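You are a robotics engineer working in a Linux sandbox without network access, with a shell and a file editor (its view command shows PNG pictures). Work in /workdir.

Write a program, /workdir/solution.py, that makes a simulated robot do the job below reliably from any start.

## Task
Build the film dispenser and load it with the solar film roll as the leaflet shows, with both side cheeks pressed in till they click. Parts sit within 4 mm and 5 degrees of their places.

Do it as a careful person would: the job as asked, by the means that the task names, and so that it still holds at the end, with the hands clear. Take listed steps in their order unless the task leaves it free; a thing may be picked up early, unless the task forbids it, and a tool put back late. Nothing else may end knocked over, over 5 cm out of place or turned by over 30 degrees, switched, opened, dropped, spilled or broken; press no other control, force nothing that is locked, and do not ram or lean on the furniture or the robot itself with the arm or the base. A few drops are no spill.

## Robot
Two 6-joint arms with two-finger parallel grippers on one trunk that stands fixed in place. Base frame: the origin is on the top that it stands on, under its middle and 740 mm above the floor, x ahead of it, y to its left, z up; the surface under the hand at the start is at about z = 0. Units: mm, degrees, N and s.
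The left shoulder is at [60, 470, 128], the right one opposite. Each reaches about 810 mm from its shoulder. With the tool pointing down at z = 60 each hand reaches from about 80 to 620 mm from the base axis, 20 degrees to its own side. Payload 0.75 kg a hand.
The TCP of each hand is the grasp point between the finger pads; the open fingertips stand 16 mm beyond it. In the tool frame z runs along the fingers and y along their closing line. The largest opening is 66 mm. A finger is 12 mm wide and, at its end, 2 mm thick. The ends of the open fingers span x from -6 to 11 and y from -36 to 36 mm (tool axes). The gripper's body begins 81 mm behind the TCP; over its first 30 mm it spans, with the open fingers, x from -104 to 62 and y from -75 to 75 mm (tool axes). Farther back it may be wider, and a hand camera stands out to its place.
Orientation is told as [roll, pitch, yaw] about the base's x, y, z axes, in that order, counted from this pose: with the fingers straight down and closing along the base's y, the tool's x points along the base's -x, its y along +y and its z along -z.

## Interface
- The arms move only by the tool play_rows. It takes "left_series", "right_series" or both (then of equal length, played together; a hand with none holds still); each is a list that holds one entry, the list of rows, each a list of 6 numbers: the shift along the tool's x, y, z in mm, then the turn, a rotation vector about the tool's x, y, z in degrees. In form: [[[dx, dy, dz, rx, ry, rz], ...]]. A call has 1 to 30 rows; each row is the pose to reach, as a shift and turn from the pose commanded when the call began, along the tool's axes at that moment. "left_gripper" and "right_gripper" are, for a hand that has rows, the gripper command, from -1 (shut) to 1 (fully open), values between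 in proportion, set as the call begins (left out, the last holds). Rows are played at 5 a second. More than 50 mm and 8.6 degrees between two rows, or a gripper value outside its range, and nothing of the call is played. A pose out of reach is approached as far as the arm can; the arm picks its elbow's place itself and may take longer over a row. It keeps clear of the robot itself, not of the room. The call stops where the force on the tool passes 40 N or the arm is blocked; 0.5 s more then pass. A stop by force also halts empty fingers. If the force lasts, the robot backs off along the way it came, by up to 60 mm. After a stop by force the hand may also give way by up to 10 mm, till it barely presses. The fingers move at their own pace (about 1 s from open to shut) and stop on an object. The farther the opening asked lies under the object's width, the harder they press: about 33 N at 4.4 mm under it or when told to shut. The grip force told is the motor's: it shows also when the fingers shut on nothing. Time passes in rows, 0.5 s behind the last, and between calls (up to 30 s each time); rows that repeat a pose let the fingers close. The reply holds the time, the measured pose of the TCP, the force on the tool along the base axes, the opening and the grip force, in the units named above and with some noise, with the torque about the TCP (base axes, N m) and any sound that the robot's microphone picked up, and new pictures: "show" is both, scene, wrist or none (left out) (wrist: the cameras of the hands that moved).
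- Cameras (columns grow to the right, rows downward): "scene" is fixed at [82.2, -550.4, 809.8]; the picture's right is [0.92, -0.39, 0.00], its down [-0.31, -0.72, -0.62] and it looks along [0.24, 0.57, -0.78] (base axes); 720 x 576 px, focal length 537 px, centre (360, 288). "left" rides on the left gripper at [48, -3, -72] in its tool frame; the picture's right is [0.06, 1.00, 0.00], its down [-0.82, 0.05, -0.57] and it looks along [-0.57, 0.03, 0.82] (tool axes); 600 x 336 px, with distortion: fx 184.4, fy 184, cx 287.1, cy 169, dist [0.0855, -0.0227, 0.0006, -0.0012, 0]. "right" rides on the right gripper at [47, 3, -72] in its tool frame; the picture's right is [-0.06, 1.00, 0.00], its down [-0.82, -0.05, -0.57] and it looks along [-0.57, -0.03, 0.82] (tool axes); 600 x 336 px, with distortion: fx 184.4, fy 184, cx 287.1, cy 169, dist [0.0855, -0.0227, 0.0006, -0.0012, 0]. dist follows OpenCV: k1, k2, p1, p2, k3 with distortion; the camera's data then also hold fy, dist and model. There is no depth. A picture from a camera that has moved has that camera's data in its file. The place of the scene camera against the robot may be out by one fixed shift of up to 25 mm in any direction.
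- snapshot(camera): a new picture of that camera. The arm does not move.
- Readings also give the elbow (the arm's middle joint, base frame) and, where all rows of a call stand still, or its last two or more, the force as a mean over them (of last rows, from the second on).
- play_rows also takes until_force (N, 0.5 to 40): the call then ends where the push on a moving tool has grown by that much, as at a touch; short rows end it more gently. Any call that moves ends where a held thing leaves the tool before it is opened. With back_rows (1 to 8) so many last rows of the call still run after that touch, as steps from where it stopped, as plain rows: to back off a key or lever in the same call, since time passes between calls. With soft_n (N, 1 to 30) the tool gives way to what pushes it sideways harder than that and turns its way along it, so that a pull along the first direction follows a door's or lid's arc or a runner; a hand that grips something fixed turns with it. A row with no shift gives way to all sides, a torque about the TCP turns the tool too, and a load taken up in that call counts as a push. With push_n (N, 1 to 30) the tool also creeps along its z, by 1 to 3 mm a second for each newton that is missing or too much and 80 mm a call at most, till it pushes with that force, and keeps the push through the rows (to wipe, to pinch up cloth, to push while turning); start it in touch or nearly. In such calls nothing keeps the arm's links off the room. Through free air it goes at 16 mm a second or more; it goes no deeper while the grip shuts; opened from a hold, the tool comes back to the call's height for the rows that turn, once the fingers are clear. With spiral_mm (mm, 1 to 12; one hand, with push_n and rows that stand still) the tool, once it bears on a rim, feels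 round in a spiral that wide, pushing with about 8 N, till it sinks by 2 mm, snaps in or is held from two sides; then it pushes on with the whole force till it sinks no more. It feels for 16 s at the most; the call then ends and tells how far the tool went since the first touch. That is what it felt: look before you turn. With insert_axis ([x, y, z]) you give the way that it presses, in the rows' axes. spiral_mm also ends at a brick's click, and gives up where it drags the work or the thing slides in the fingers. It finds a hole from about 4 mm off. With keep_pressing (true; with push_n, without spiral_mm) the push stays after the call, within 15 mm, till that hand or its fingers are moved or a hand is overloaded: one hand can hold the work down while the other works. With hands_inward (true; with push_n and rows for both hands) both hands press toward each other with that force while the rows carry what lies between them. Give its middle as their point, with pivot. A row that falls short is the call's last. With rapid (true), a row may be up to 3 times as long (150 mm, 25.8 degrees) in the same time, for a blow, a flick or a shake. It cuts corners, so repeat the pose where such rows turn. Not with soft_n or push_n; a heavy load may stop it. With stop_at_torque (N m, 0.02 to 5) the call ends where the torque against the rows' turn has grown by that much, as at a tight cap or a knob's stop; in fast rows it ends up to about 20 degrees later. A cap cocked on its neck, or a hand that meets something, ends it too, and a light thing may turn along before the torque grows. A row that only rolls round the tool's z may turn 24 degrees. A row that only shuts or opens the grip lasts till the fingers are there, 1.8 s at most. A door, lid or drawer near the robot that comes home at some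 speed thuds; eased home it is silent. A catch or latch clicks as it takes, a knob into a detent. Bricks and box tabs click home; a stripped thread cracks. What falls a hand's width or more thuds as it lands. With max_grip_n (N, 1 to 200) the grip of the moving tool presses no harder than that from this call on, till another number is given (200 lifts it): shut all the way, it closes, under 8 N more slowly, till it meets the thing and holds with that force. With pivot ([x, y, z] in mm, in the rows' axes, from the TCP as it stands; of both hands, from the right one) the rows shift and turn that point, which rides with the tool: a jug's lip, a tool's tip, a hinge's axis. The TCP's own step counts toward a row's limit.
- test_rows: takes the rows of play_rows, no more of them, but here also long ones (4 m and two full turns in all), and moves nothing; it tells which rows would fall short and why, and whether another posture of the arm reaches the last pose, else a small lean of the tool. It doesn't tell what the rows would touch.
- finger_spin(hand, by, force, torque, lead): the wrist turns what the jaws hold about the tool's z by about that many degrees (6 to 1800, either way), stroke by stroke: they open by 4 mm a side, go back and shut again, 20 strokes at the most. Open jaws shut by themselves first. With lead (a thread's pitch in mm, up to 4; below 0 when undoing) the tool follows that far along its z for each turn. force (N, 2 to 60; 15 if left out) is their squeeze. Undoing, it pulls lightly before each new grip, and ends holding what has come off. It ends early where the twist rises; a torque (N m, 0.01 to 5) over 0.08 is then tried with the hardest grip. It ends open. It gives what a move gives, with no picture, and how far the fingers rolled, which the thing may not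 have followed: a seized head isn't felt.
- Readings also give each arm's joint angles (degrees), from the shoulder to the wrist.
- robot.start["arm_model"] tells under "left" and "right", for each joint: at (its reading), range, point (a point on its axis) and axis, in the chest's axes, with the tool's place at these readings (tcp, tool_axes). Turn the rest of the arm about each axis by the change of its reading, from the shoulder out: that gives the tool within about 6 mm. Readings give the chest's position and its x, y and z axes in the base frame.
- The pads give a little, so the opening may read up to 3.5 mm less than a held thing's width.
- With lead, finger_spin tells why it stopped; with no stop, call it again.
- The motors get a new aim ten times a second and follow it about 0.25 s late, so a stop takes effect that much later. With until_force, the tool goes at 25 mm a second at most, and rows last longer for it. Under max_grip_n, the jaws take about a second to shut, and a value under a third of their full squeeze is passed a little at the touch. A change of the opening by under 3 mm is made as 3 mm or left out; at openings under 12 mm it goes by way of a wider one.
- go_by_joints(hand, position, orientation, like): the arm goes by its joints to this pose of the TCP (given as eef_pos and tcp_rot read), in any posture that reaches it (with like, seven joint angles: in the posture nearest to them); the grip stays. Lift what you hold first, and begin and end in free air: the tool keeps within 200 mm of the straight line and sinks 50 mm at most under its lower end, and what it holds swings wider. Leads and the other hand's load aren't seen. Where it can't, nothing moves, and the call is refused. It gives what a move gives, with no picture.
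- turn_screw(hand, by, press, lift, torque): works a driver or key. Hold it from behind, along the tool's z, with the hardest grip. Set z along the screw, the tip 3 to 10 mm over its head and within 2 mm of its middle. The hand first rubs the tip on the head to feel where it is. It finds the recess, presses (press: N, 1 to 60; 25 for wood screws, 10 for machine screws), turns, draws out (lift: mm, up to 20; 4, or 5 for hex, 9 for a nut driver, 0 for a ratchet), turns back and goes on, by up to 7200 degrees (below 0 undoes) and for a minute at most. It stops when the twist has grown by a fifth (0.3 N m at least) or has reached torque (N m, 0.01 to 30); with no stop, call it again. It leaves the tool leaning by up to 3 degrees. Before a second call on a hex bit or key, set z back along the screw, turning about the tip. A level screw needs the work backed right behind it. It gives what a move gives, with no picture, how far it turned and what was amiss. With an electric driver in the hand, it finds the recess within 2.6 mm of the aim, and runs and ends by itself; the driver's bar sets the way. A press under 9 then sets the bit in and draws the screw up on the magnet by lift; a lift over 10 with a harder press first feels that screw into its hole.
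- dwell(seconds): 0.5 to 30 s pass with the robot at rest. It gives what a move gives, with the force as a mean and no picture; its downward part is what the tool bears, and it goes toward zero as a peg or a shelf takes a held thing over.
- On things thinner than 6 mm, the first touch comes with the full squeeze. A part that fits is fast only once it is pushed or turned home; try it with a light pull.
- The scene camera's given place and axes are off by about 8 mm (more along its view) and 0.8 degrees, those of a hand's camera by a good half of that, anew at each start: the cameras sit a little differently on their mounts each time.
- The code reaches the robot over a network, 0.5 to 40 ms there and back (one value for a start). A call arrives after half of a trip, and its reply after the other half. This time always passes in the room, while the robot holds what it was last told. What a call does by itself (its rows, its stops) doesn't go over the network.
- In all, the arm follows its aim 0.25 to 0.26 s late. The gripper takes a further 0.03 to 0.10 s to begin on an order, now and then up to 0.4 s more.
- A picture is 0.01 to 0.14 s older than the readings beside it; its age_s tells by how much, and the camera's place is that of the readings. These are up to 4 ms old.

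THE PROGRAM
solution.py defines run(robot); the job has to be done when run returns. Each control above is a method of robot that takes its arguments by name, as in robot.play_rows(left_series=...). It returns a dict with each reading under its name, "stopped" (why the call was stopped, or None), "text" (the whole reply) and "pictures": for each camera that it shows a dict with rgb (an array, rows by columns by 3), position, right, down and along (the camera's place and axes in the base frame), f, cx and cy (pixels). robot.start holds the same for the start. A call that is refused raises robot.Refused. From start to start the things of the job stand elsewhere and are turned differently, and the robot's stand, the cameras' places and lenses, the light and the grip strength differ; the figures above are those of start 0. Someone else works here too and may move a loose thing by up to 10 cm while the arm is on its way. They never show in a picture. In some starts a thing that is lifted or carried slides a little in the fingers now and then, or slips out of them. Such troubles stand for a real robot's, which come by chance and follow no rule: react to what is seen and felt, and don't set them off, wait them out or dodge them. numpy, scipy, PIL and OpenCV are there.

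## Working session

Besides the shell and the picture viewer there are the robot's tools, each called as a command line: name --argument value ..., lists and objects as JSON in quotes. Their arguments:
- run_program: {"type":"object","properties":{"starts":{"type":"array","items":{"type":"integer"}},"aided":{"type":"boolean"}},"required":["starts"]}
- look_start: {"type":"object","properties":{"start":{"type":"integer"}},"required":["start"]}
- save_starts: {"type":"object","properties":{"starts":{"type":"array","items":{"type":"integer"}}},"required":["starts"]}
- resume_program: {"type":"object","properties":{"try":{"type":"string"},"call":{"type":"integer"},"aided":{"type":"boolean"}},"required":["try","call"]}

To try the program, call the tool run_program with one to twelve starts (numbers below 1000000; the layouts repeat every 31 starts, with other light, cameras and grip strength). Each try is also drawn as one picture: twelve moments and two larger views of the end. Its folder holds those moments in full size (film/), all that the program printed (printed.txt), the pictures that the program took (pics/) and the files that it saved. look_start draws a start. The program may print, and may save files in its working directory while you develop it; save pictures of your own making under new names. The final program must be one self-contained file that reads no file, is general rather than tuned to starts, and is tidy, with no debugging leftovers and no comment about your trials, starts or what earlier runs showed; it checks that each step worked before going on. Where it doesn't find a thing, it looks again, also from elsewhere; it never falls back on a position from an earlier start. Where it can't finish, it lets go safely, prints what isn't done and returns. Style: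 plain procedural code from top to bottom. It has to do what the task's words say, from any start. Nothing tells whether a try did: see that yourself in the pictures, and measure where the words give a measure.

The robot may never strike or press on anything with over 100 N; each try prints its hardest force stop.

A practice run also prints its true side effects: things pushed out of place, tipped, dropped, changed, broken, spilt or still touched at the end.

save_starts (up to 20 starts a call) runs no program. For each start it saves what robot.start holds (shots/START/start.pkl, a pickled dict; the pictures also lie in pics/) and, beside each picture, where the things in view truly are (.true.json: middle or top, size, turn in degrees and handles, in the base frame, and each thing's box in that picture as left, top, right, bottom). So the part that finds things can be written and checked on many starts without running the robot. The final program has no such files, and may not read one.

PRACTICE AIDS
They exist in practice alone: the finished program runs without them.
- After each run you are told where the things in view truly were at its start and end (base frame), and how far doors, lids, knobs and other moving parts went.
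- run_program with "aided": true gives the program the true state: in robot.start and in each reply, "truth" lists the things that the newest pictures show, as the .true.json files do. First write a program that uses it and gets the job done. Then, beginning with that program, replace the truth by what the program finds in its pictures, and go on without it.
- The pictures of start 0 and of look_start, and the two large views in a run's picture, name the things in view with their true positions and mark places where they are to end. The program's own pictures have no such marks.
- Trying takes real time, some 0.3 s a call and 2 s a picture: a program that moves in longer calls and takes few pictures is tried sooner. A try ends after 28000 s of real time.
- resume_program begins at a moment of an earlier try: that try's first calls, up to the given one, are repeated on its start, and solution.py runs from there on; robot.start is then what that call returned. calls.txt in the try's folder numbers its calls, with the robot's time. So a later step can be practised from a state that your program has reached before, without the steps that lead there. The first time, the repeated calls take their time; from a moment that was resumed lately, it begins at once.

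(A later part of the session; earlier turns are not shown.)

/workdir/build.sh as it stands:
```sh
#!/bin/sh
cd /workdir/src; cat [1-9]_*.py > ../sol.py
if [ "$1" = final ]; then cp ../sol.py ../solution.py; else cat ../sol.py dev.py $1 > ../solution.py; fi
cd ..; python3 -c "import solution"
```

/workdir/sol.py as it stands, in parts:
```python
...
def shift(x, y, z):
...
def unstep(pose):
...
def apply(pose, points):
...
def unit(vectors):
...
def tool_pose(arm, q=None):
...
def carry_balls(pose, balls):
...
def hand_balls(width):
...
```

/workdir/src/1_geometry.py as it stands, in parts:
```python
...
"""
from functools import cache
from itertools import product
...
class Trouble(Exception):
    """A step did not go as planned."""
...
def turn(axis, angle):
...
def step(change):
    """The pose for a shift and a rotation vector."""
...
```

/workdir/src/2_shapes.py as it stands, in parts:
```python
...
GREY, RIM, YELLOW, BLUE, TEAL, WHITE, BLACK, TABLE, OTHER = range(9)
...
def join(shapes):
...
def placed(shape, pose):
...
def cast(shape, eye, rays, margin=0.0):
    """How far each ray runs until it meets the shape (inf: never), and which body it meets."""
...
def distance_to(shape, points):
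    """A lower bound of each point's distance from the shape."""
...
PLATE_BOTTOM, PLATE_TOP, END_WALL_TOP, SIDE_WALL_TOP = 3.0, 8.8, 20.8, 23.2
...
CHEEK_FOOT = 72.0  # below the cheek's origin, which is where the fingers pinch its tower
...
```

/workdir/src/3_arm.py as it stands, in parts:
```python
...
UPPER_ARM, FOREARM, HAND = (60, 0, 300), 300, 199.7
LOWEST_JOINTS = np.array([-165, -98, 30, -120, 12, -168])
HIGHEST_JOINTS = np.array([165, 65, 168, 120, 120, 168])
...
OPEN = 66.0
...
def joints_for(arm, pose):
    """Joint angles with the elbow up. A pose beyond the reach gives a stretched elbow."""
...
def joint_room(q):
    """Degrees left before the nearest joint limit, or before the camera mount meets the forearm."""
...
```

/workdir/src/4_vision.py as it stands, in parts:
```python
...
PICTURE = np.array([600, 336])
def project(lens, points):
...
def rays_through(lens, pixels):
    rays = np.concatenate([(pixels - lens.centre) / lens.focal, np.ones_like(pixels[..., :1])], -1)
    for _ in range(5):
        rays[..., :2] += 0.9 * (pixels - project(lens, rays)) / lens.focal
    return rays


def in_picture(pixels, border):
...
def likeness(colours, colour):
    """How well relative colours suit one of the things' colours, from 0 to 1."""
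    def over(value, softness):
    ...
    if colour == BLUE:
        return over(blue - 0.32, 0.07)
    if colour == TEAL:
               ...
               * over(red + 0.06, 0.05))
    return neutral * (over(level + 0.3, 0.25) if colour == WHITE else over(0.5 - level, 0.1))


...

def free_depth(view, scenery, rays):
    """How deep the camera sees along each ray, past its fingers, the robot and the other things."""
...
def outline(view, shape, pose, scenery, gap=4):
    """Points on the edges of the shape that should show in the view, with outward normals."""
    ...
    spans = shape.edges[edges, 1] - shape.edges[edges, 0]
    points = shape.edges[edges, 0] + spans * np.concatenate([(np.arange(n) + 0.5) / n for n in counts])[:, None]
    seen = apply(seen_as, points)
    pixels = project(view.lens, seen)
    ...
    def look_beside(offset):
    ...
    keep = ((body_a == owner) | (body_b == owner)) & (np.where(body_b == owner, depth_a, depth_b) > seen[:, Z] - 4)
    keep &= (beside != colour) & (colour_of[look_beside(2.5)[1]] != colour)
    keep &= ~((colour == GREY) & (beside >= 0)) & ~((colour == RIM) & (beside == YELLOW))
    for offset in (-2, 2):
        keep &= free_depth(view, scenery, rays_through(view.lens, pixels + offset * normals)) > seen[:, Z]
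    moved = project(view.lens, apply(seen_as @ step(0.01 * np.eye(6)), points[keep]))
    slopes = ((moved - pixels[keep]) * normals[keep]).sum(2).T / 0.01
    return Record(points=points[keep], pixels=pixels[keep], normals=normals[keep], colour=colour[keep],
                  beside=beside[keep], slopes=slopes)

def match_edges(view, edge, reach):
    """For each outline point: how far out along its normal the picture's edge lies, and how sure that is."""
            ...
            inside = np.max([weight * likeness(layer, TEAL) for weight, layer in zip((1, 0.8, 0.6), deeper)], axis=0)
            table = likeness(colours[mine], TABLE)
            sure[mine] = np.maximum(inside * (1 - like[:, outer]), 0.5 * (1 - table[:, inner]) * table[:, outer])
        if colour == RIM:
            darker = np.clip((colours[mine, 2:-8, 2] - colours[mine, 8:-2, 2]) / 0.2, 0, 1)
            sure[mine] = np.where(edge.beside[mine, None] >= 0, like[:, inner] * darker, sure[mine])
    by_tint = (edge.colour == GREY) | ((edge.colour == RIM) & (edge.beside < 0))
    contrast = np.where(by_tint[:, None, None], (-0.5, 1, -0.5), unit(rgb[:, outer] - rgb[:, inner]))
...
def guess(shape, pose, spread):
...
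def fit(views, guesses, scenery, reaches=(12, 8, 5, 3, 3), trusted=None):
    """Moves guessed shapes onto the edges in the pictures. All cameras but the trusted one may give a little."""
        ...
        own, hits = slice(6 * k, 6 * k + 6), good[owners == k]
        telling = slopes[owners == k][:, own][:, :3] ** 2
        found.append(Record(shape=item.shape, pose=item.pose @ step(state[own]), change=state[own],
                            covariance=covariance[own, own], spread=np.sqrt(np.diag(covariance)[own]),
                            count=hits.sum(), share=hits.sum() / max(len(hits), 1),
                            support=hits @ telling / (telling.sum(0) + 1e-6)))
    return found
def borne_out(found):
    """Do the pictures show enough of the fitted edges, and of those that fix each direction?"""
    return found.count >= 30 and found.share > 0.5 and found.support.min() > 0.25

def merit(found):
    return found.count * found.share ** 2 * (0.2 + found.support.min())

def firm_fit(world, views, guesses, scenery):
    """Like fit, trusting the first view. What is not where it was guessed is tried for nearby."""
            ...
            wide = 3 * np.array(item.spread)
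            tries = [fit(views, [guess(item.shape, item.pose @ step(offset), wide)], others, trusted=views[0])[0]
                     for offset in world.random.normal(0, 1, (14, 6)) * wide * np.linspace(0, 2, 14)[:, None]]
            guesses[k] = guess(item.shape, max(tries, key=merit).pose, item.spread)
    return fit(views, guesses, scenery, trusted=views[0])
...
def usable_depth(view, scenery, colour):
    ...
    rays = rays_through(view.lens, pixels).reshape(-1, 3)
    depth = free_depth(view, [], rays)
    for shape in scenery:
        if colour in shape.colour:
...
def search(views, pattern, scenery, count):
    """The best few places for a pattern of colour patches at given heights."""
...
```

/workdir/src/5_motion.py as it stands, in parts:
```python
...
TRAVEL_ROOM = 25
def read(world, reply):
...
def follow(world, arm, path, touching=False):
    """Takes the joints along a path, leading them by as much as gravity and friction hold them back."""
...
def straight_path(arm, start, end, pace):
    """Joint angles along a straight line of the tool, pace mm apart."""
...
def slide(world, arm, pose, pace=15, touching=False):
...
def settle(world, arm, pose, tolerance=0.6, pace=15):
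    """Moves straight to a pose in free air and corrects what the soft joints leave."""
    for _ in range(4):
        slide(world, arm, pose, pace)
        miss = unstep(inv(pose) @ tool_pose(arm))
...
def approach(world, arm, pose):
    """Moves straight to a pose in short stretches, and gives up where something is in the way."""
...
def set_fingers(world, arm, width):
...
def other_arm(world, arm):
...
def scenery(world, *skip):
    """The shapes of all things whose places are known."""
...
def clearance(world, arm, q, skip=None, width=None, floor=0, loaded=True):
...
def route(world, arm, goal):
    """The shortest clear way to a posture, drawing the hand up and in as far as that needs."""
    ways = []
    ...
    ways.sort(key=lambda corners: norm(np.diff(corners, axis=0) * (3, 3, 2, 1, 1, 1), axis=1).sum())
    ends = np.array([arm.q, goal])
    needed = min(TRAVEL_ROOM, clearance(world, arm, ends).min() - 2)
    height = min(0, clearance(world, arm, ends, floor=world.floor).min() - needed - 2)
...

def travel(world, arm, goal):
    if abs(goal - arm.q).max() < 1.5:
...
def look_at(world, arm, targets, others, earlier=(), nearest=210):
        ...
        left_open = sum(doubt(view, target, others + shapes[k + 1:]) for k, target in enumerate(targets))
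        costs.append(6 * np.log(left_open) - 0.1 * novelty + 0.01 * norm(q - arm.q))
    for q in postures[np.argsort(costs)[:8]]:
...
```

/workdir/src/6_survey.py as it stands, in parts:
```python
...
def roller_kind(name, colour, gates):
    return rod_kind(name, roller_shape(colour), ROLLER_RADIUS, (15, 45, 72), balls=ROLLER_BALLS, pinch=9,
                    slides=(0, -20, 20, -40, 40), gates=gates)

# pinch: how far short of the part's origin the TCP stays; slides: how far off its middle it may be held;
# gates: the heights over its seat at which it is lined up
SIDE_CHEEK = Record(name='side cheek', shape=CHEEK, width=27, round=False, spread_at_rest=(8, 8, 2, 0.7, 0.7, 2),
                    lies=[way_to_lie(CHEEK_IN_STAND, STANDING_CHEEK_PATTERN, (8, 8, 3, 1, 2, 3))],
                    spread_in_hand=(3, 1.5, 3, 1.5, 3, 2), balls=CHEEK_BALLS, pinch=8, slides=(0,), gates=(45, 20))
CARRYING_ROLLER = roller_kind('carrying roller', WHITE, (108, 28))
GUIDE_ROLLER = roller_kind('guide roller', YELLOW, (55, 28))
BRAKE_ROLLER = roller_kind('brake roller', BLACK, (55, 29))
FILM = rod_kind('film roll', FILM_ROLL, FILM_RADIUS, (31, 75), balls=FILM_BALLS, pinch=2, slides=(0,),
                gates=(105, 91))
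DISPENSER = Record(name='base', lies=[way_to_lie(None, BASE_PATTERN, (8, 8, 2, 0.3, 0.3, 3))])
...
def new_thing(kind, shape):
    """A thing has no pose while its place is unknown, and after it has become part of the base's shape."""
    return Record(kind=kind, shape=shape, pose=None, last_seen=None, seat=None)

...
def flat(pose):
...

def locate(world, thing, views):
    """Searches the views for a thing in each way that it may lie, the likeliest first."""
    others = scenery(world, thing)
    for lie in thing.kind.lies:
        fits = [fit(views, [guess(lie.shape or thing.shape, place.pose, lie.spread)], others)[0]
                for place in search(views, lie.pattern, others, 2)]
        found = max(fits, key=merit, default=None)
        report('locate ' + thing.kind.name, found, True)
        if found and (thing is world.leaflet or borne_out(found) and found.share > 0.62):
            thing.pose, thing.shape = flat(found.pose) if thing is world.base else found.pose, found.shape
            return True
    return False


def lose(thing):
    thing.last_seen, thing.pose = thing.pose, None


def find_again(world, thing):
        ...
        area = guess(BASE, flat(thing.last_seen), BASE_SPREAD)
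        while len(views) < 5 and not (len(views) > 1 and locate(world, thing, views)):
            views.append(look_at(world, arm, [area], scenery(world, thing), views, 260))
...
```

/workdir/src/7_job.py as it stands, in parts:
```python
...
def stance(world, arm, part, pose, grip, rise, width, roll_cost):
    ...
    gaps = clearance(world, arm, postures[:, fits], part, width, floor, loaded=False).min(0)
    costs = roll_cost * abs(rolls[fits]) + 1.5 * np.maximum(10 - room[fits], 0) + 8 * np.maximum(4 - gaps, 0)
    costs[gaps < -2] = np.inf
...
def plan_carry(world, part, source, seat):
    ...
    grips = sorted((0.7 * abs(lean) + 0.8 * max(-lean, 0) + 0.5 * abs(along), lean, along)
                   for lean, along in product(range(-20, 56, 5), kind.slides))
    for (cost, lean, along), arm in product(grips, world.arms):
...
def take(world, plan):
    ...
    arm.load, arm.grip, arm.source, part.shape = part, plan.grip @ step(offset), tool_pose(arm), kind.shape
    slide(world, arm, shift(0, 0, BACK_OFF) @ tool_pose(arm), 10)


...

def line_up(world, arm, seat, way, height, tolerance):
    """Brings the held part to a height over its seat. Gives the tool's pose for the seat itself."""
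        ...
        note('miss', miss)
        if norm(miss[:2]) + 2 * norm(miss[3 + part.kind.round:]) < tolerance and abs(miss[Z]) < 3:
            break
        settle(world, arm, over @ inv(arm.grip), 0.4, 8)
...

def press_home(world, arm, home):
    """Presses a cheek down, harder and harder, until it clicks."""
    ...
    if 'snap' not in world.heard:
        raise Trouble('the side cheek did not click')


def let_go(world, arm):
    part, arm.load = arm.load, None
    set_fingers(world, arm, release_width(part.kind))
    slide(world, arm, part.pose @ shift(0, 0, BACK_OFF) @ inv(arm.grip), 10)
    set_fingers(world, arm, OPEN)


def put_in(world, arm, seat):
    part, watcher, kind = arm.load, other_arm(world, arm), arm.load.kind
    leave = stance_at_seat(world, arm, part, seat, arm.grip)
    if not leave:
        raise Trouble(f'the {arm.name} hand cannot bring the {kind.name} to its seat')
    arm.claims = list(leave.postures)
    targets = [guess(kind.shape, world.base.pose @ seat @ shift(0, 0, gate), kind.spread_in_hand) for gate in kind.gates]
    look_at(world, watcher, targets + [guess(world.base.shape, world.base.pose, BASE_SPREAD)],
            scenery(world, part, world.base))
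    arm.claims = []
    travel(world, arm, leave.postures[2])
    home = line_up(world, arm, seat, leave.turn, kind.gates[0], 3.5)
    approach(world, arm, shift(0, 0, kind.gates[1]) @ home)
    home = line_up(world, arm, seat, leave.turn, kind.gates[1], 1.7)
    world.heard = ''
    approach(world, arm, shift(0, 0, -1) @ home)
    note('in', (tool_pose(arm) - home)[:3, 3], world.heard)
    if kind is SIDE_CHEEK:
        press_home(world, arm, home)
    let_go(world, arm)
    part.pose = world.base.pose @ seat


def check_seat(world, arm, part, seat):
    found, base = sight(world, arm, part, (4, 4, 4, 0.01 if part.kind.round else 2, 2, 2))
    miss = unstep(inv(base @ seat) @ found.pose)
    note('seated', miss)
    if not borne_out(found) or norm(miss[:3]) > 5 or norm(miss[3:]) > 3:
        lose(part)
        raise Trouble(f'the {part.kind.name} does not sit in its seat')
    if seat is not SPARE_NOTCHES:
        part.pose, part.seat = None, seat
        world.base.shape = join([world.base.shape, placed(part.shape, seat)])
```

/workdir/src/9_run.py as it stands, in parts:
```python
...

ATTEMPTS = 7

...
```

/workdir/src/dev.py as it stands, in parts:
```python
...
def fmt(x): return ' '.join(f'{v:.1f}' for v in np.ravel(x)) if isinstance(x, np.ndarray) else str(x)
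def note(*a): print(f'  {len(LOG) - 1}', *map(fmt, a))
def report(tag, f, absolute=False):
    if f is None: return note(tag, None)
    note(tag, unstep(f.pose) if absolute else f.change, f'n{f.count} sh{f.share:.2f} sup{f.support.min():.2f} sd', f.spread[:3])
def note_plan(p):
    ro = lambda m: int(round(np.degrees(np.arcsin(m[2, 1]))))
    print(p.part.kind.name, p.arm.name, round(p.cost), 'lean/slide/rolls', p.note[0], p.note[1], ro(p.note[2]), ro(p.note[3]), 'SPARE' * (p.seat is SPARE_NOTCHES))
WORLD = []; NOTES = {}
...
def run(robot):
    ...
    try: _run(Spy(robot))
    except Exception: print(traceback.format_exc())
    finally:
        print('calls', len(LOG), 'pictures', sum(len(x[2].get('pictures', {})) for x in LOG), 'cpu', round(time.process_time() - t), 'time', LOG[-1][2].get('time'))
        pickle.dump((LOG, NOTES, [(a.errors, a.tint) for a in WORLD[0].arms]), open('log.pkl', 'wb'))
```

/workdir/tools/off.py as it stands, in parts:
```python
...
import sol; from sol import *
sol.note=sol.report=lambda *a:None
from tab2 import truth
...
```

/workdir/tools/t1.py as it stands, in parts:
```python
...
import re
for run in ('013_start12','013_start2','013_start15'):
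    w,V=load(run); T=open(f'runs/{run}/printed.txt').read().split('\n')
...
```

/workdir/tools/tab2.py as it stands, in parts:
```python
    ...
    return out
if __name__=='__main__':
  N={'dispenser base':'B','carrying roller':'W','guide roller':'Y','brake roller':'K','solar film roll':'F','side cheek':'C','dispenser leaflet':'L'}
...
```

```bash
cd /workdir; cat > tools/ed.py <<'E'
def edit(p,*pairs):
    p='/workdir/src/'+p; s=open(p).read()
    for a,b in pairs:
        assert s.count(a)==1,(p,a,s.count(a))
        s=s.replace(a,b)
    open(p,'w').write(s)
def between(p,a,b,new):
    p='/workdir/src/'+p; s=open(p).read(); i=s.index(a); j=s.index(b,i) if b else len(s)
    open(p,'w').write(s[:i]+new+s[j:])
E
python3 - <<'E'
import sys; sys.path[:0]=['tools']
from ed import *
edit('4_vision.py',("return over(blue - 0.32, 0.07)","return over(blue - 0.31 + 0.1 * np.clip(-level - 0.4, 0, 1), 0.06)"),
("""    return neutral * (over(level + 0.3, 0.25) if colour == WHITE else over(0.5 - level, 0.1))
""","""    if colour == WHITE:  # brighter than the base's grey, or in the shade at least warmer
        return neutral * np.maximum(over(level - 0.2, 0.1), over(red - blue, 0.025) * over(level + 0.65, 0.2))
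    return neutral * over(0.5 - level, 0.1)
"""),
("""    points = shape.edges[edges, 0] + spans * np.concatenate([(np.arange(n) + 0.5) / n for n in counts])[:, None]
""","""    ranks = np.arange(len(edges)) - np.repeat(np.cumsum(counts) - counts, counts)
    points = shape.edges[edges, 0] + spans * ((ranks + 0.5) / np.repeat(counts, counts))[:, None]
"""),
("""    for offset in (-2, 2):
        keep &= free_depth(view, scenery, rays_through(view.lens, pixels + offset * normals)) > seen[:, Z]
""","""    keep &= (colour != TEAL) | (norm(eye[1:]) > 110)  # from close by, the film is no more than a mirror
    for offset in (-2, 2):
        depth, behind = first_met(view, scenery, rays_through(view.lens, pixels + offset * normals))
        keep &= (depth > seen[:, Z]) & (behind != colour)
"""),
("    depth = free_depth(view, [], rays)\n","    depth = first_met(view, [], rays)[0]\n"))
between('4_vision.py',"def free_depth","\n\n# -----",'''def first_met(view, scenery, rays):
    """The depth and colour of what each ray meets first of the fingers, the robot and the scenery."""
    eye, directions = view.camera[:3, 3], rays @ view.camera[:3, :3].T
    centres, radii = view.balls[:, :3] - eye, view.balls[:, 3] + 3
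    along = unit(directions) @ centres.T
    hit = (along > 0) & ((centres ** 2).sum(1) - along ** 2 < radii ** 2)
    fingers = cast(view.fingers, view.in_tool[:3, 3], rays @ view.in_tool[:3, :3].T, view.arm.finger_margin)[0]
    depth = np.minimum(fingers, np.where(hit, along - radii, np.inf).min(1) / norm(rays, axis=1))
    colour = np.where(np.isfinite(depth), BLACK, TABLE)
    for shape in scenery:
        meets, body = cast(shape, eye, directions, 1.5)
        colour, depth = np.where(meets < depth, shape.colour[body], colour), np.minimum(depth, meets)
    return depth, colour
''')
E
./build.sh; cat > tools/sights.py <<'E'
# sights.py RUN.. : refit every logged sight; seated ones (S) should come out near zero
from off import *
def pairs(V):
    for a,b in zip(V,V[1:]):
        if b.call==a.call+1 and 'sight' in a.note['where'] and 'sight' in b.note['where']: yield a,b
def subject(w,a):
    ld=a.note['loads'][a.arm.name=='right']
    if ld: return w.parts[ld[0]],True
    return min([p for p in w.parts if p.pose is not None],key=lambda p:norm(p.pose[:2,3]-w.base.pose[:2,3])),False
if __name__=='__main__':
  for run in sys.argv[2:]:
    w,V=load(run); print(run); last=None
    for a,b in pairs(V):
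        restore(w,b); p,held=subject(w,a)
        if (held and last is p and sys.argv[1]=='few') or (run=='013_start12' and a.call>205): continue
        last=p; sp=p.kind.spread_in_hand if held else (4,4,4,.01 if p.kind.round else 2,2,2)
        f,g=fit([a,b],[guess(p.shape,p.pose,sp),guess(w.base.shape,w.base.pose,BASE_SPREAD)],scenery(w,p,w.base),trusted=a)
        rel=unstep(inv(g.pose@inv(w.base.pose)@p.pose)@f.pose)
        print(b.call,p.kind.name[:5],'H' if held else 'S',' '.join(f'{x:5.1f}' for x in rel),f'| n{f.count} {f.share:.2f} {f.support.min():.2f} | n{g.count} {g.share:.2f} {g.support.min():.2f}')
E
python3 tools/sights.py few 013_start12 013_start2 013_start15
```

```text
013_start12
77 side  H  -0.4   1.2  -1.6   0.2   0.1   0.1 | n226 0.77 0.60 | n334 0.82 0.81
98 side  S  -0.1  -0.8   0.5   0.4  -0.1  -0.1 | n180 0.94 0.95 | n218 0.75 0.68
120 side  H  -1.3   1.5   0.1  -0.2  -0.1  -0.1 | n252 0.83 0.76 | n305 0.81 0.75
163 side  S   0.7  -0.6   0.4  -0.0   0.5  -0.2 | n146 0.88 0.82 | n372 0.83 0.75
185 carry H  -0.6   0.5  -0.4  -0.3  -0.5  -0.1 | n163 0.80 0.28 | n286 0.76 0.63
204 carry S   0.7  -0.3   0.3  -0.1  -0.1  -0.0 | n176 0.88 0.42 | n446 0.83 0.78
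013_start2
79 side  H   1.0  -0.4  -0.4   0.5   0.6   0.2 | n184 0.67 0.46 | n297 0.97 0.95
122 side  S   0.1   0.2   0.8   0.0   0.2  -0.2 | n177 0.90 0.89 | n118 0.82 0.63
142 side  H  -0.7  -0.1  -0.4  -0.1  -0.3  -0.1 | n144 0.69 0.64 | n439 0.84 0.80
214 side  S   0.3   0.4   0.3  -0.1   0.0  -0.1 | n162 0.91 0.92 | n406 0.78 0.65
234 carry H  -0.8   0.2  -1.6   0.1  -0.1  -0.2 | n130 0.98 0.98 | n306 0.76 0.68
259 carry S  -0.3   0.3   0.3   0.0   0.0  -0.0 | n191 0.91 0.46 | n505 0.79 0.75
282 carry H   0.5   1.2  -1.7   0.1  -0.1  -0.4 | n102 0.85 0.31 | n405 0.79 0.62
307 carry S  -4.6  -0.4   0.9   0.2   0.2  -0.0 | n154 0.78 0.03 | n580 0.82 0.68
350 carry S   0.8  -0.2   0.0   0.1  -0.1  -0.0 | n162 0.90 0.68 | n534 0.82 0.74
370 guide H   1.0   0.1  -1.3   0.0   0.3  -0.6 | n171 0.83 0.82 | n513 0.82 0.57
393 guide S  -0.8   0.7   0.5   0.0   0.3   0.1 | n178 0.94 0.67 | n594 0.78 0.60
434 guide S   0.0  -0.0   0.5   0.3   0.1  -0.2 | n137 1.00 1.00 | n563 0.73 0.70
455 film  H  -0.2   1.5   1.8  -0.1   1.3  -0.1 | n86 0.88 0.85 | n304 0.84 0.68
013_start15
80 side  H   0.6   1.0  -0.2   0.1  -0.0   0.1 | n178 0.73 0.64 | n300 0.83 0.78
111 side  S   1.9  -0.4  -0.6   0.2   0.4   0.1 | n183 0.90 0.89 | n193 0.77 0.73
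132 side  H  -2.1   0.2  -0.1  -0.5   0.5   0.1 | n168 0.84 0.56 | n343 0.81 0.77
244 side  S   0.4   0.0   0.2   0.1   0.2  -0.2 | n149 0.87 0.89 | n483 0.77 0.78
269 carry H  -0.3  -0.0  -3.7   0.0   0.0   0.4 | n115 0.86 0.67 | n336 0.77 0.75
312 carry S   0.9  -0.2   0.7  -0.2  -0.0  -0.0 | n172 0.95 0.43 | n402 0.77 0.74
335 carry H  -0.9   1.0  -0.1  -0.1   0.3  -0.3 | n89 0.98 0.97 | n305 0.79 0.65
388 carry S   0.3  -0.2   0.3   0.1  -0.1  -0.2 | n176 0.86 0.43 | n523 0.81 0.77
422 guide H  -3.2   1.0  -2.8  -0.1  -0.3  -0.1 | n130 0.71 0.75 | n483 0.79 0.77
479 guide S   0.8  -0.8   0.0  -0.1  -0.2   0.1 | n140 0.97 0.95 | n609 0.78 0.67
500 film  H  -1.1   1.1   0.5   0.1   0.8  -0.2 | n85 0.83 0.81 | n299 0.73 0.70
561 film  S   0.7   1.0  -0.1  -0.3  -0.5   0.6 | n147 0.84 0.77 | n241 0.79 0.74
```

```bash
cd /workdir; cat > tools/ends.py <<'E'
from sights import *
ims=[]
def crop(v,p,pose,end,sc=5,h=24):
    c=project(v.lens,apply(inv(v.camera)@pose,np.array([[end*120.,0,0]])))[0]
    if not in_picture(c,-5): return
    x,y=np.clip(c,h,PICTURE-h).astype(int)
    im=cv2.resize((255*(v.rgb[y-h:y+h,x-h:x+h,::-1]/255.)**.8).astype('uint8'),None,fx=sc,fy=sc,interpolation=cv2.INTER_CUBIC)
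    e=outline(v,p.shape,pose,scenery(w,p)); r,q=match_edges(v,e,3)
    for u,n,a,b in zip(e.pixels,e.normals,r,q):
        cv2.circle(im,tuple(np.round(((u-(x-h,y-h)+.5)*sc-.5)).astype(int)),2,(0,255,0) if b>.25 and abs(a)<1.2 else (0,160,255) if b>.25 else (0,0,255),-1,cv2.LINE_AA)
    cv2.putText(im,f'{v.call}{v.arm.name[0]}',(4,14),0,.5,(0,0,255)); ims.append(im)
for spec in sys.argv[1:]:
    run,calls=spec.split(':'); w,V=load(run)
    for c in map(int,calls.split(',')):
        a,b=by_call(V,c-1,c); restore(w,b); p,held=subject(w,a)
        for v in (a,b):
            for end in (-1,1): crop(v,p,p.pose,end)
mosaic(ims,6)
E
python3 tools/ends.py 013_start2:307,282,259,370 013_start12:185,204 013_start15:312,443
```

```text
(no output)
```

View /workdir/view/c.png

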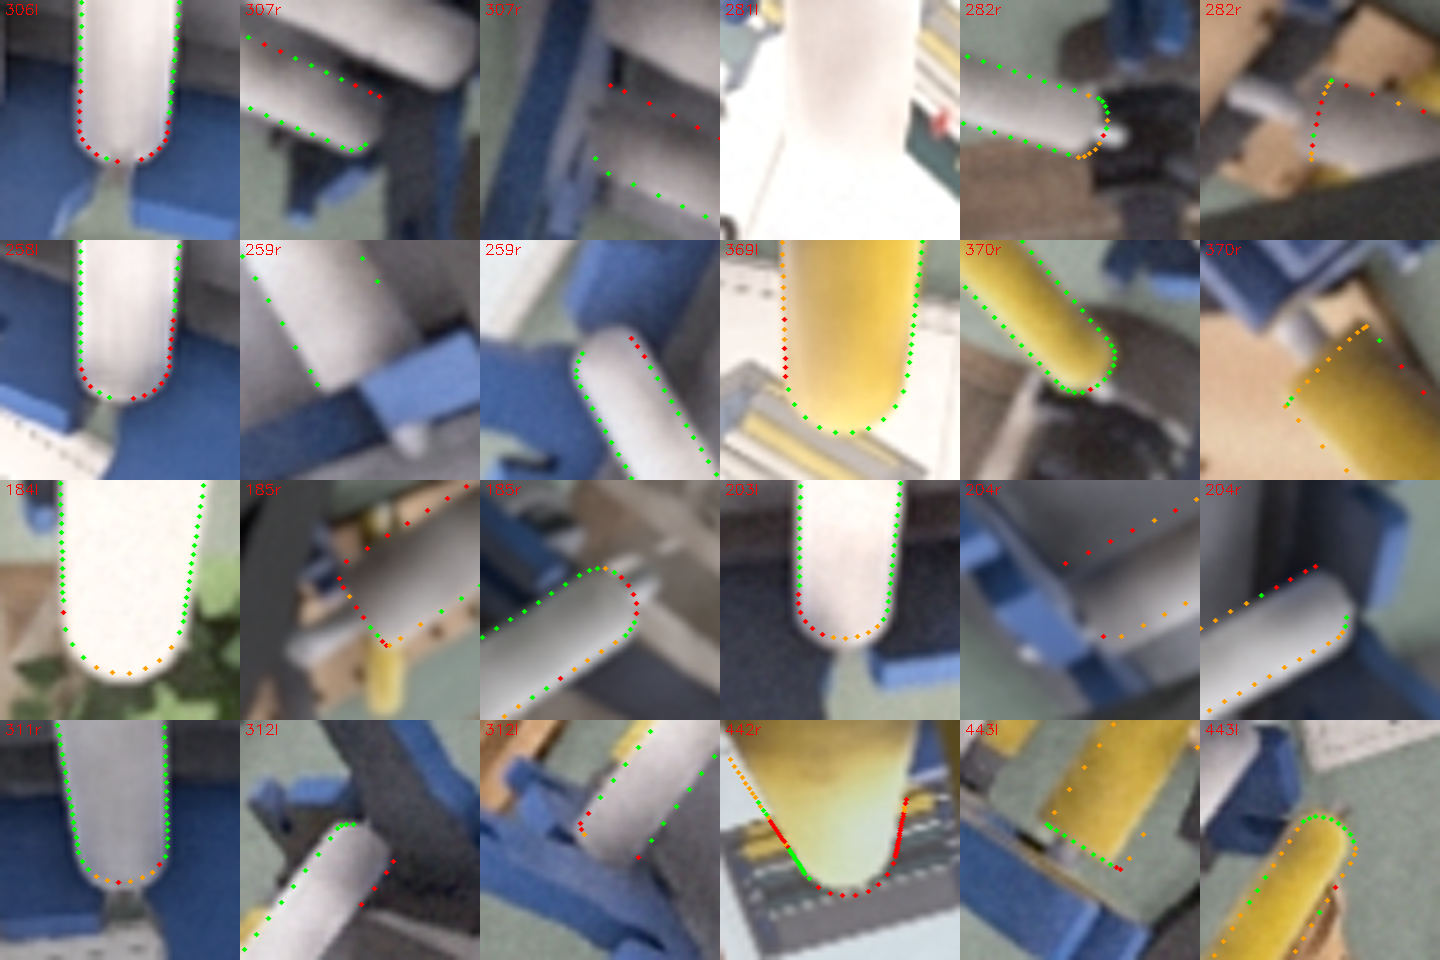

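```bash
cd /workdir; cat > tools/t1.py <<'E'
from off import *
w,V=load('013_start15'); ims=[]
for c in (443,472):
    v=[v for v in V if v.call<=c and v.arm.name=='left'][-1]; restore(w,v); read(w,w.log[v.call][2]); a=w.arms[1]
    im=draw(v,[],1.2); T=tool_pose(a); b=carry_balls(T,hand_balls(a.width)); s=apply(inv(v.camera),b[:,:3]); px=project(v.lens,s)
    for u,z,r in zip(px,s[:,2],b[:,3]): cv2.circle(im,tuple((u*1.2).astype(int)),int(1.2*184*r/z),(0,255,255),1)
    ims.append(im); print(v.call,inv(w.base.pose)@T)
    for dz in (0,-5,-28):
        b=carry_balls(shift(0,0,dz)@T,hand_balls(a.width)); d=distance_to(placed(w.base.shape,w.base.pose),b[:,:3])-b[:,3]; k=np.argsort(d)[:4]; print(dz,k,d[k])
mosaic(ims,2)
E
python3 tools/t1.py
```

```text
443 [[ -0.71   0.01   0.7   -4.65]
 [  0.16   0.98   0.14 -59.67]
 [ -0.69   0.21  -0.7   78.86]
 [  0.     0.     0.     1.  ]]
0 [10 11 25 26] [20.4  20.71 23.52 26.28]
-5 [10 25 11 26] [20.4  20.42 20.71 22.31]
-28 [15 27 26 28] [ 6.06  9.52 10.31 10.38]
472 [[ -0.71   0.01   0.71  -5.06]
 [  0.16   0.98   0.14 -58.82]
 [ -0.69   0.21  -0.69  79.86]
 [  0.     0.     0.     1.  ]]
0 [10 11 25  9] [19.46 19.7  23.83 26.08]
-5 [10 11 25 26] [19.46 19.7  20.38 22.59]
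-28 [15 27 26 28] [ 5.46  9.11  9.6  10.26]
```

View /workdir/view/c.png

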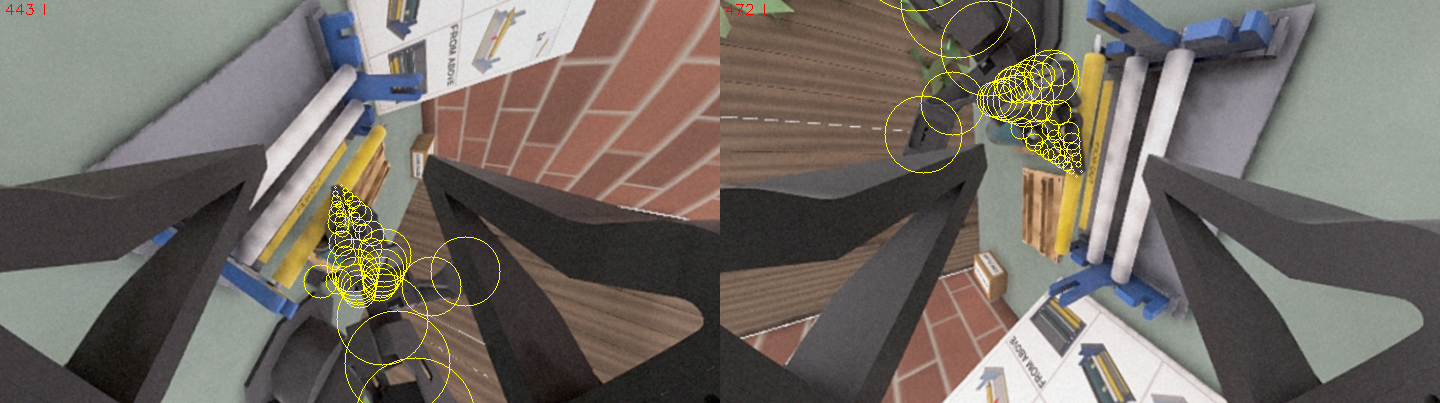

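```bash
cd /workdir; python3 - <<'E'
import sys; sys.path[:0]=['tools']
from ed import *
edit('3_arm.py',("[-165, -98, 30, -120, 12, -168]","[-165, -98, 35, -120, 12, -168]"))
edit('4_vision.py',
("""    keep &= (beside != colour) & (colour_of[look_beside(2.5)[1]] != colour)
""","""    keep &= (beside != colour) & (colour_of[look_beside(2.5)[1]] != colour)
"""),
("beside=beside[keep], slopes=slopes)","beside=beside[keep], behind=behind[keep], slopes=slopes)"),
("""            table = likeness(colours[mine], TABLE)
            sure[mine] = np.maximum(inside * (1 - like[:, outer]), 0.5 * (1 - table[:, inner]) * table[:, outer])
""","""            sure[mine] = inside * (1 - like[:, outer])
"""),
("""    by_tint = (edge.colour == GREY)""","""    for backdrop, mine in ((BLUE, edge.behind == BLUE), (TABLE, edge.colour == TEAL)):
        like = likeness(colours[mine], backdrop)
        sure[mine] = np.maximum(sure[mine], 0.6 * (1 - like[:, inner]) * like[:, outer])
    by_tint = (edge.colour == GREY)"""),
("""        telling = slopes[owners == k][:, own][:, :3] ** 2
""","""        telling = slopes[owners == k][:, own][:, :3] ** 2
        support = np.min(hits @ telling / (telling.sum(0) + 1e-6), where=np.array(item.spread[:3]) > 2.5, initial=1)
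"""),
("""share=hits.sum() / max(len(hits), 1),
                            support=hits @ telling / (telling.sum(0) + 1e-6)))""","""share=hits.sum() / max(len(hits), 1), support=support))"""),
("""    \"\"\"Do the pictures show enough of the fitted edges, and of those that fix each direction?\"\"\"
    return found.count >= 30 and found.share > 0.5 and found.support.min() > 0.25""","""    \"\"\"Do the pictures show enough of the fitted edges, also of those that fix what the guess left open?\"\"\"
    return found.count >= 22 and found.share > 0.45 and found.support > 0.22"""),
("(0.2 + found.support.min())","(0.2 + found.support)"),
("""            tries = [fit(views, [guess(item.shape, item.pose @ step(offset), wide)], others, trusted=views[0])[0]
                     for offset in world.random.normal(0, 1, (14, 6)) * wide * np.linspace(0, 2, 14)[:, None]]
""","""            offsets = world.random.normal(0, wide, (16, 6)) * np.linspace(0, 2, 16)[:, None]
            tries = [fit(views, [guess(item.shape, item.pose @ step(offset), wide)], others, trusted=views[0])[0]
                     for offset in offsets]
"""))
between('5_motion.py',"    ends = np.array([arm.q, goal])\n","def travel",'''    for room, growth in ((65, 0.3), (40, 0.15), (TRAVEL_ROOM, 0.05), (TRAVEL_ROOM, 0)):
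        floor = world.floor + TRAVEL_ROOM - room
        at_start, at_goal = clearance(world, arm, np.array([arm.q, goal]), floor=floor) - 3
        for corners in ways:
            path = joint_path(arm, corners)
            gone = np.cumsum(norm(np.diff(tool_pose(arm, [arm.q, *path])[:, :3, 3], axis=0), axis=1))
            needed = np.minimum(at_start + growth * gone, at_goal + growth * (gone[-1] - gone)).clip(None, room)
            if (joint_room(path).min() > min(0, joint_room(corners[[0, 3]]).min()) - 3
                    and (clearance(world, arm, path, floor=floor) > needed).all()):
                return path
    return None


''')
edit('5_motion.py',("The shortest clear way to a posture, drawing the hand up and in as far as that needs.","The shortest roomy way to a posture, drawing the hand up and in as far as that needs."),
("        costs.append(6 * np.log(left_open) - 0.1 * novelty + 0.01 * norm(q - arm.q))","""        lowness = max(np.degrees(np.arccos(unit(view.camera[:3, 3] - middle)[Z])) - 40, 0)
        costs.append(6 * np.log(left_open) + 0.1 * (lowness - novelty) + 0.01 * norm(q - arm.q))"""))
edit('6_survey.py',("GUIDE_ROLLER = roller_kind('guide roller', YELLOW, (55, 28))","GUIDE_ROLLER = roller_kind('guide roller', YELLOW, (104, 28))"),
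("slides=(0, -20, 20, -40, 40), gates=gates)","slides=(0, -20, 20, -40, 40), gates=gates, play=(1.6, 1.5, 0.6, 0.8))"),
("slides=(0,), gates=(45, 20))","slides=(0,), gates=(45, 20),\n                    play=(1.2, 1.5, 0.8, 1))"),
("                gates=(105, 91))","                gates=(105, 91), play=(1.6, 3, 1.5, 1))"),
("# gates: the heights over its seat at which it is lined up","# gates: the heights over its seat at which it is lined up; play: how exactly, in x, y, yaw and tilt"),
("last_seen=None, seat=None)","last_seen=None, seat=None, clicked=False)"))
between('6_survey.py',"def locate(","def lose(",'''def locate(world, thing, views):
    """Searches the views for a thing: where it was last seen, then in each way that it may lie."""
    others = scenery(world, thing)
    for lie in thing.kind.lies:
        guesses = [guess(lie.shape or thing.shape, place.pose, lie.spread)
                   for place in search(views, lie.pattern, others, 2)]
        if thing.last_seen is not None and lie is thing.kind.lies[0]:
            guesses.append(guess(thing.shape, thing.last_seen, lie.spread))
        found = max([fit(views, [item], others)[0] for item in guesses], key=merit, default=None)
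        report('locate ' + thing.kind.name, found, True)
        if found and found.count > 110 and found.share > 0.6 and found.support > 0.35:
            thing.pose, thing.shape = flat(found.pose) if thing is world.base else found.pose, found.shape
            return True
    return False


''')
edit('6_survey.py',("not (len(views) > 1 and locate","not (len(views) > 2 and locate"),("while len(views) < 5","while len(views) < 6"))
edit('7_job.py',("1.5 * np.maximum(10 - room[fits], 0)","2 * np.maximum(9 - room[fits], 0)"),
("for lean, along in product(range(-20, 56, 5)","for lean, along in product(range(-20, 61, 5)"),
("""    slide(world, arm, shift(0, 0, BACK_OFF) @ tool_pose(arm), 10)
""","""    arm.goal, arm.setbacks = plan.seat, 0
    slide(world, arm, shift(0, 0, BACK_OFF) @ tool_pose(arm), 10)
    if kind is not FILM:
        spread = (18 if kind.round else 3, *kind.spread_in_hand[1:])
        found, = firm_fit(world, [look(world, arm)], [guess(part.shape, part.pose, spread)], scenery(world, part))
        report('lifted', found)
        note('grip', unstep(inv(part.pose) @ found.pose))
        if borne_out(found) and norm(found.pose[:3, 3] - part.pose[:3, 3]) > 15:
            arm.grip = inv(tool_pose(arm)) @ found.pose


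def let_go(world, arm):
    part, arm.load = arm.load, None
    set_fingers(world, arm, release_width(part.kind))
    slide(world, arm, part.pose @ shift(0, 0, BACK_OFF) @ inv(arm.grip), 10)
    set_fingers(world, arm, OPEN)


def put_back(world, arm):
    \"\"\"Lays the held part down where it was taken from.\"\"\"
    part = arm.load
    travel(world, arm, joints_for(arm, shift(0, 0, BACK_OFF) @ arm.source))
    with suppress(Trouble):
        approach(world, arm, arm.source)
    let_go(world, arm)
    lose(part)
"""),
("""def let_go(world, arm):
    part, arm.load = arm.load, None
    set_fingers(world, arm, release_width(part.kind))
    slide(world, arm, part.pose @ shift(0, 0, BACK_OFF) @ inv(arm.grip), 10)
    set_fingers(world, arm, OPEN)


def put_in""","def put_in"),
("def line_up(world, arm, seat, way, height, tolerance):","def line_up(world, arm, seat, way, height, slack):"),
("""    for _ in range(5):
        found, base = sight""","""    for _ in range(4):
        found, base = sight"""),
("""        if norm(miss[:2]) + 2 * norm(miss[3 + part.kind.round:]) < tolerance and abs(miss[Z]) < 3:
""","""        faults = [*miss[:2], miss[5], norm(miss[3 + part.kind.round:5])]
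        if norm(np.divide(faults, part.kind.play)) < slack and abs(miss[Z]) < 3 * slack:
"""),
("def press_home(",'''def enter_channel(world, arm, home):
    """The channel is hardly longer than the cheek. So one corner goes in first and finds the end wall."""
    corner, wall = shift(0, -75, -CHEEK_FOOT), END_WALL_TOP - PLATE_TOP
    for along, over_wall, tilt in ((3, 4, 4), (3, -5, 4), (-2.5, -5, 4), (-2.5, -6, 0)):
        cheek = home @ arm.grip @ shift(0, along, wall + over_wall) @ corner @ turn(X, tilt) @ inv(corner)
        approach(world, arm, cheek @ inv(arm.grip))
        note('enter', unstep(inv(cheek) @ tool_pose(arm) @ arm.grip))


def press_home('''),
("""        raise Trouble('the side cheek did not click')
""","""        raise Trouble('the side cheek did not click')
    arm.load.clicked = True
"""))
between('7_job.py',"def put_in(",None,'''def put_in(world, arm, seat):
    part, kind = arm.load, arm.load.kind
    leave = stance_at_seat(world, arm, part, seat, arm.grip)
    if not leave:
        raise Trouble(f'the {arm.name} hand cannot bring the {kind.name} to its seat')
    travel(world, arm, leave.postures[2])
    arm.claims = list(leave.postures)
    targets = [guess(kind.shape, world.base.pose @ seat @ shift(0, 0, gate), kind.spread_in_hand) for gate in kind.gates]
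    look_at(world, other_arm(world, arm), targets + [guess(world.base.shape, world.base.pose, BASE_SPREAD)],
            scenery(world, part, world.base))
    arm.claims = []
    home = line_up(world, arm, seat, leave.turn, kind.gates[0], 1.8)
    approach(world, arm, shift(0, 0, kind.gates[1]) @ home)
    home = line_up(world, arm, seat, leave.turn, kind.gates[1], 1)
    world.heard = ''
    if kind is SIDE_CHEEK:
        enter_channel(world, arm, home)
    approach(world, arm, shift(0, 0, -1) @ home)
    note('in', (tool_pose(arm) - home)[:3, 3], world.heard)
    if kind is SIDE_CHEEK:
        press_home(world, arm, home)
    let_go(world, arm)
    part.pose = world.base.pose @ seat
    found, base = sight(world, arm, part, (1.5, 4, 4, 0.01 if kind.round else 2, 2, 2))
    note('seated', unstep(inv(base @ seat) @ found.pose))
    part.pose = world.base.pose @ inv(base) @ found.pose
    if not borne_out(found) or not sits_in(world, part, seat):
        lose(part)
        raise Trouble(f'the {kind.name} was not seen to sit in its seat')


def sits_in(world, part, seat):
    lies, belongs = (apply(pose, part.kind.balls[:, :3]) for pose in (part.pose, world.base.pose @ seat))
    return norm(lies[:, None] - belongs, axis=2).min(1).max() < 7 and (part.kind.round or part.clicked)


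''')
edit('1_geometry.py',("from functools import cache","from contextlib import suppress\nfrom functools import cache"))
between('9_run.py',"ATTEMPTS","def run",'''ATTEMPTS = 9


def withdraw(world):
    """Takes both hands clear of the work, with whatever they still hold."""
    for arm in sorted(world.arms, key=lambda arm: -tool_pose(arm)[Z, 3]):
        arm.claims = []
        if arm.load and not holds(arm, arm.load.kind):
            lose(arm.load)
            arm.load = None
        if not arm.load and arm.width < OPEN - 3:
            set_fingers(world, arm, arm.width + 8)
        tool = tool_pose(arm)
        if tool[Z, 3] < 170 and (arm.load or arm.width < OPEN - 3 or clearance(world, arm, arm.q) < 15):
            clear = shift(0, 0, 175 - tool[Z, 3]) @ tool if arm.load else tool @ shift(0, 0, -BACK_OFF)
            path = straight_path(arm, tool, clear, 10)
            path = path[np.minimum.accumulate(joint_room(path)) > min(-2, joint_room(arm.q))]
            if len(path):
                follow(world, arm, path)
        if not arm.load and arm.width < OPEN - 3:
            set_fingers(world, arm, OPEN)
        park(world, arm)


def install(world, kind, seat):
    """Brings a part of the kind into the seat, beginning anew after each mishap."""
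    parts = [part for part in world.parts if part.kind is kind and part.seat is None]
    for _ in range(ATTEMPTS):
        try:
            withdraw(world)
            for thing in (world.base, *parts):
                if thing.pose is None:
                    find_again(world, thing)
            for part in parts:
                if sits_in(world, part, seat):
                    part.pose, part.seat = None, seat
                    world.base.shape = join([world.base.shape, placed(kind.shape, seat)])
                    return
            arm = next((arm for arm in world.arms if arm.load), None)
            if arm:
                arm.setbacks += 1
            if arm and arm.setbacks > 2 and kind.round:
                put_back(world, arm)
                continue
            if not arm:
                plan = choose_plan(world, kind, seat)
                note_plan(plan)
                arm = plan.arm
                take(world, plan)
            put_in(world, arm, arm.goal)
        except Trouble as trouble:
            print(f'While fitting the {kind.name}: {trouble}.')
    raise Trouble(f'the {kind.name} could not be fitted')


''')
between('dev.py',"def note(*a)","def report",'''TEXT = []
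_print = print
def print(*a): TEXT.append(f'{len(LOG) - 1} ' + ' '.join(map(str, a))); _print(TEXT[-1][:600])
def note(*a): TEXT.append(f'  {len(LOG) - 1} ' + ' '.join(map(fmt, a)))
''')
edit('dev.py',("sup{f.support.min():.2f}","sup{f.support:.2f}"),("    print(p.part.kind.name, p.arm.name,","    note('PLAN', p.part.kind.name, p.arm.name,"),
("print(traceback.format_exc())","note(traceback.format_exc()); print('FAILED', traceback.format_exc()[-250:])"),
("        pickle.dump(","        open('notes.txt', 'w').write('\\n'.join(TEXT) + '\\n')\n        pickle.dump("))
E
sed -i 's/f.support.min()/f.support/; s/g.support.min()/g.support/; s/else (4,4,4,.01/else (1.5,4,4,.01/' tools/sights.py
sed -i "s/sol.note=sol.report=lambda \*a:None/sol.note=sol.report=sol.note_plan=lambda *a:None/" tools/off.py
./build.sh; python3 tools/sights.py few 013_start2 | grep -v side; python3 tools/plan.py 2 7 9 15 19 22 24 26 30
```

```text
013_start2
234 carry H  -0.8   0.3  -1.6   0.1  -0.1  -0.2 | n130 0.98 0.98 | n310 0.77 0.68
259 carry S  -0.1   0.3   0.2   0.0   0.1  -0.0 | n210 1.00 1.00 | n504 0.79 0.75
282 carry H   0.5   1.2  -1.7   0.1  -0.1  -0.4 | n102 0.85 0.31 | n405 0.79 0.62
307 carry S  -0.8  -0.4   0.8   0.2   0.2  -0.0 | n174 0.90 0.84 | n576 0.82 0.69
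350 carry S   0.5  -0.2   0.1   0.1  -0.2  -0.0 | n177 0.98 0.98 | n533 0.82 0.73
370 guide H   1.0   0.1  -1.3   0.1   0.3  -0.6 | n173 0.84 0.82 | n510 0.81 0.55
393 guide S  -0.8   0.7   0.5   0.0   0.3   0.1 | n180 0.94 0.89 | n597 0.79 0.60
434 guide S  -0.0  -0.0   0.5   0.3   0.1  -0.2 | n138 1.00 1.00 | n560 0.72 0.69
455 film  H  -0.2   1.5   1.8  -0.1   1.3  -0.1 | n85 0.87 0.84 | n302 0.83 0.67
2 r14 r0 l20 l8 l68(0,0,0,-6)> r34(0,0,-6,0) r0 l24 5s
7 r0 r0 l33(5,0,0,-42) l25(0,0,0,36) l19 r0 l37(45,0,0,-6) 3s
9 r0 r0 r21 l17 r0 r0 l62(5,0,0,-30) 4s
15 r0 r0 r14 l31(0,0,0,-42) r54(45,0,0,12) r0 r69(40,-40,-6,0) 7s
19 r0 r0 l16 l4 l64(0,0,0,0)> r34(0,0,-6,0) r0 l8 4s
22 r0 r0 r14 l29(0,0,0,42) l21 r0 r69(40,-40,-6,0) 5s
24 r10 r0 l50(30,0,0,42) l37(35,0,0,18) l47(45,0,0,-6) r0 r14 4s
26 r14 r0 l16 l8 l67(0,0,0,0)> r37(0,0,0,0) r0 l15 6s
30 r36(50,0,0,0) r0 l29(30,0,0,12) l20 l63(40,-20,0,0) r18 l24 5s
```

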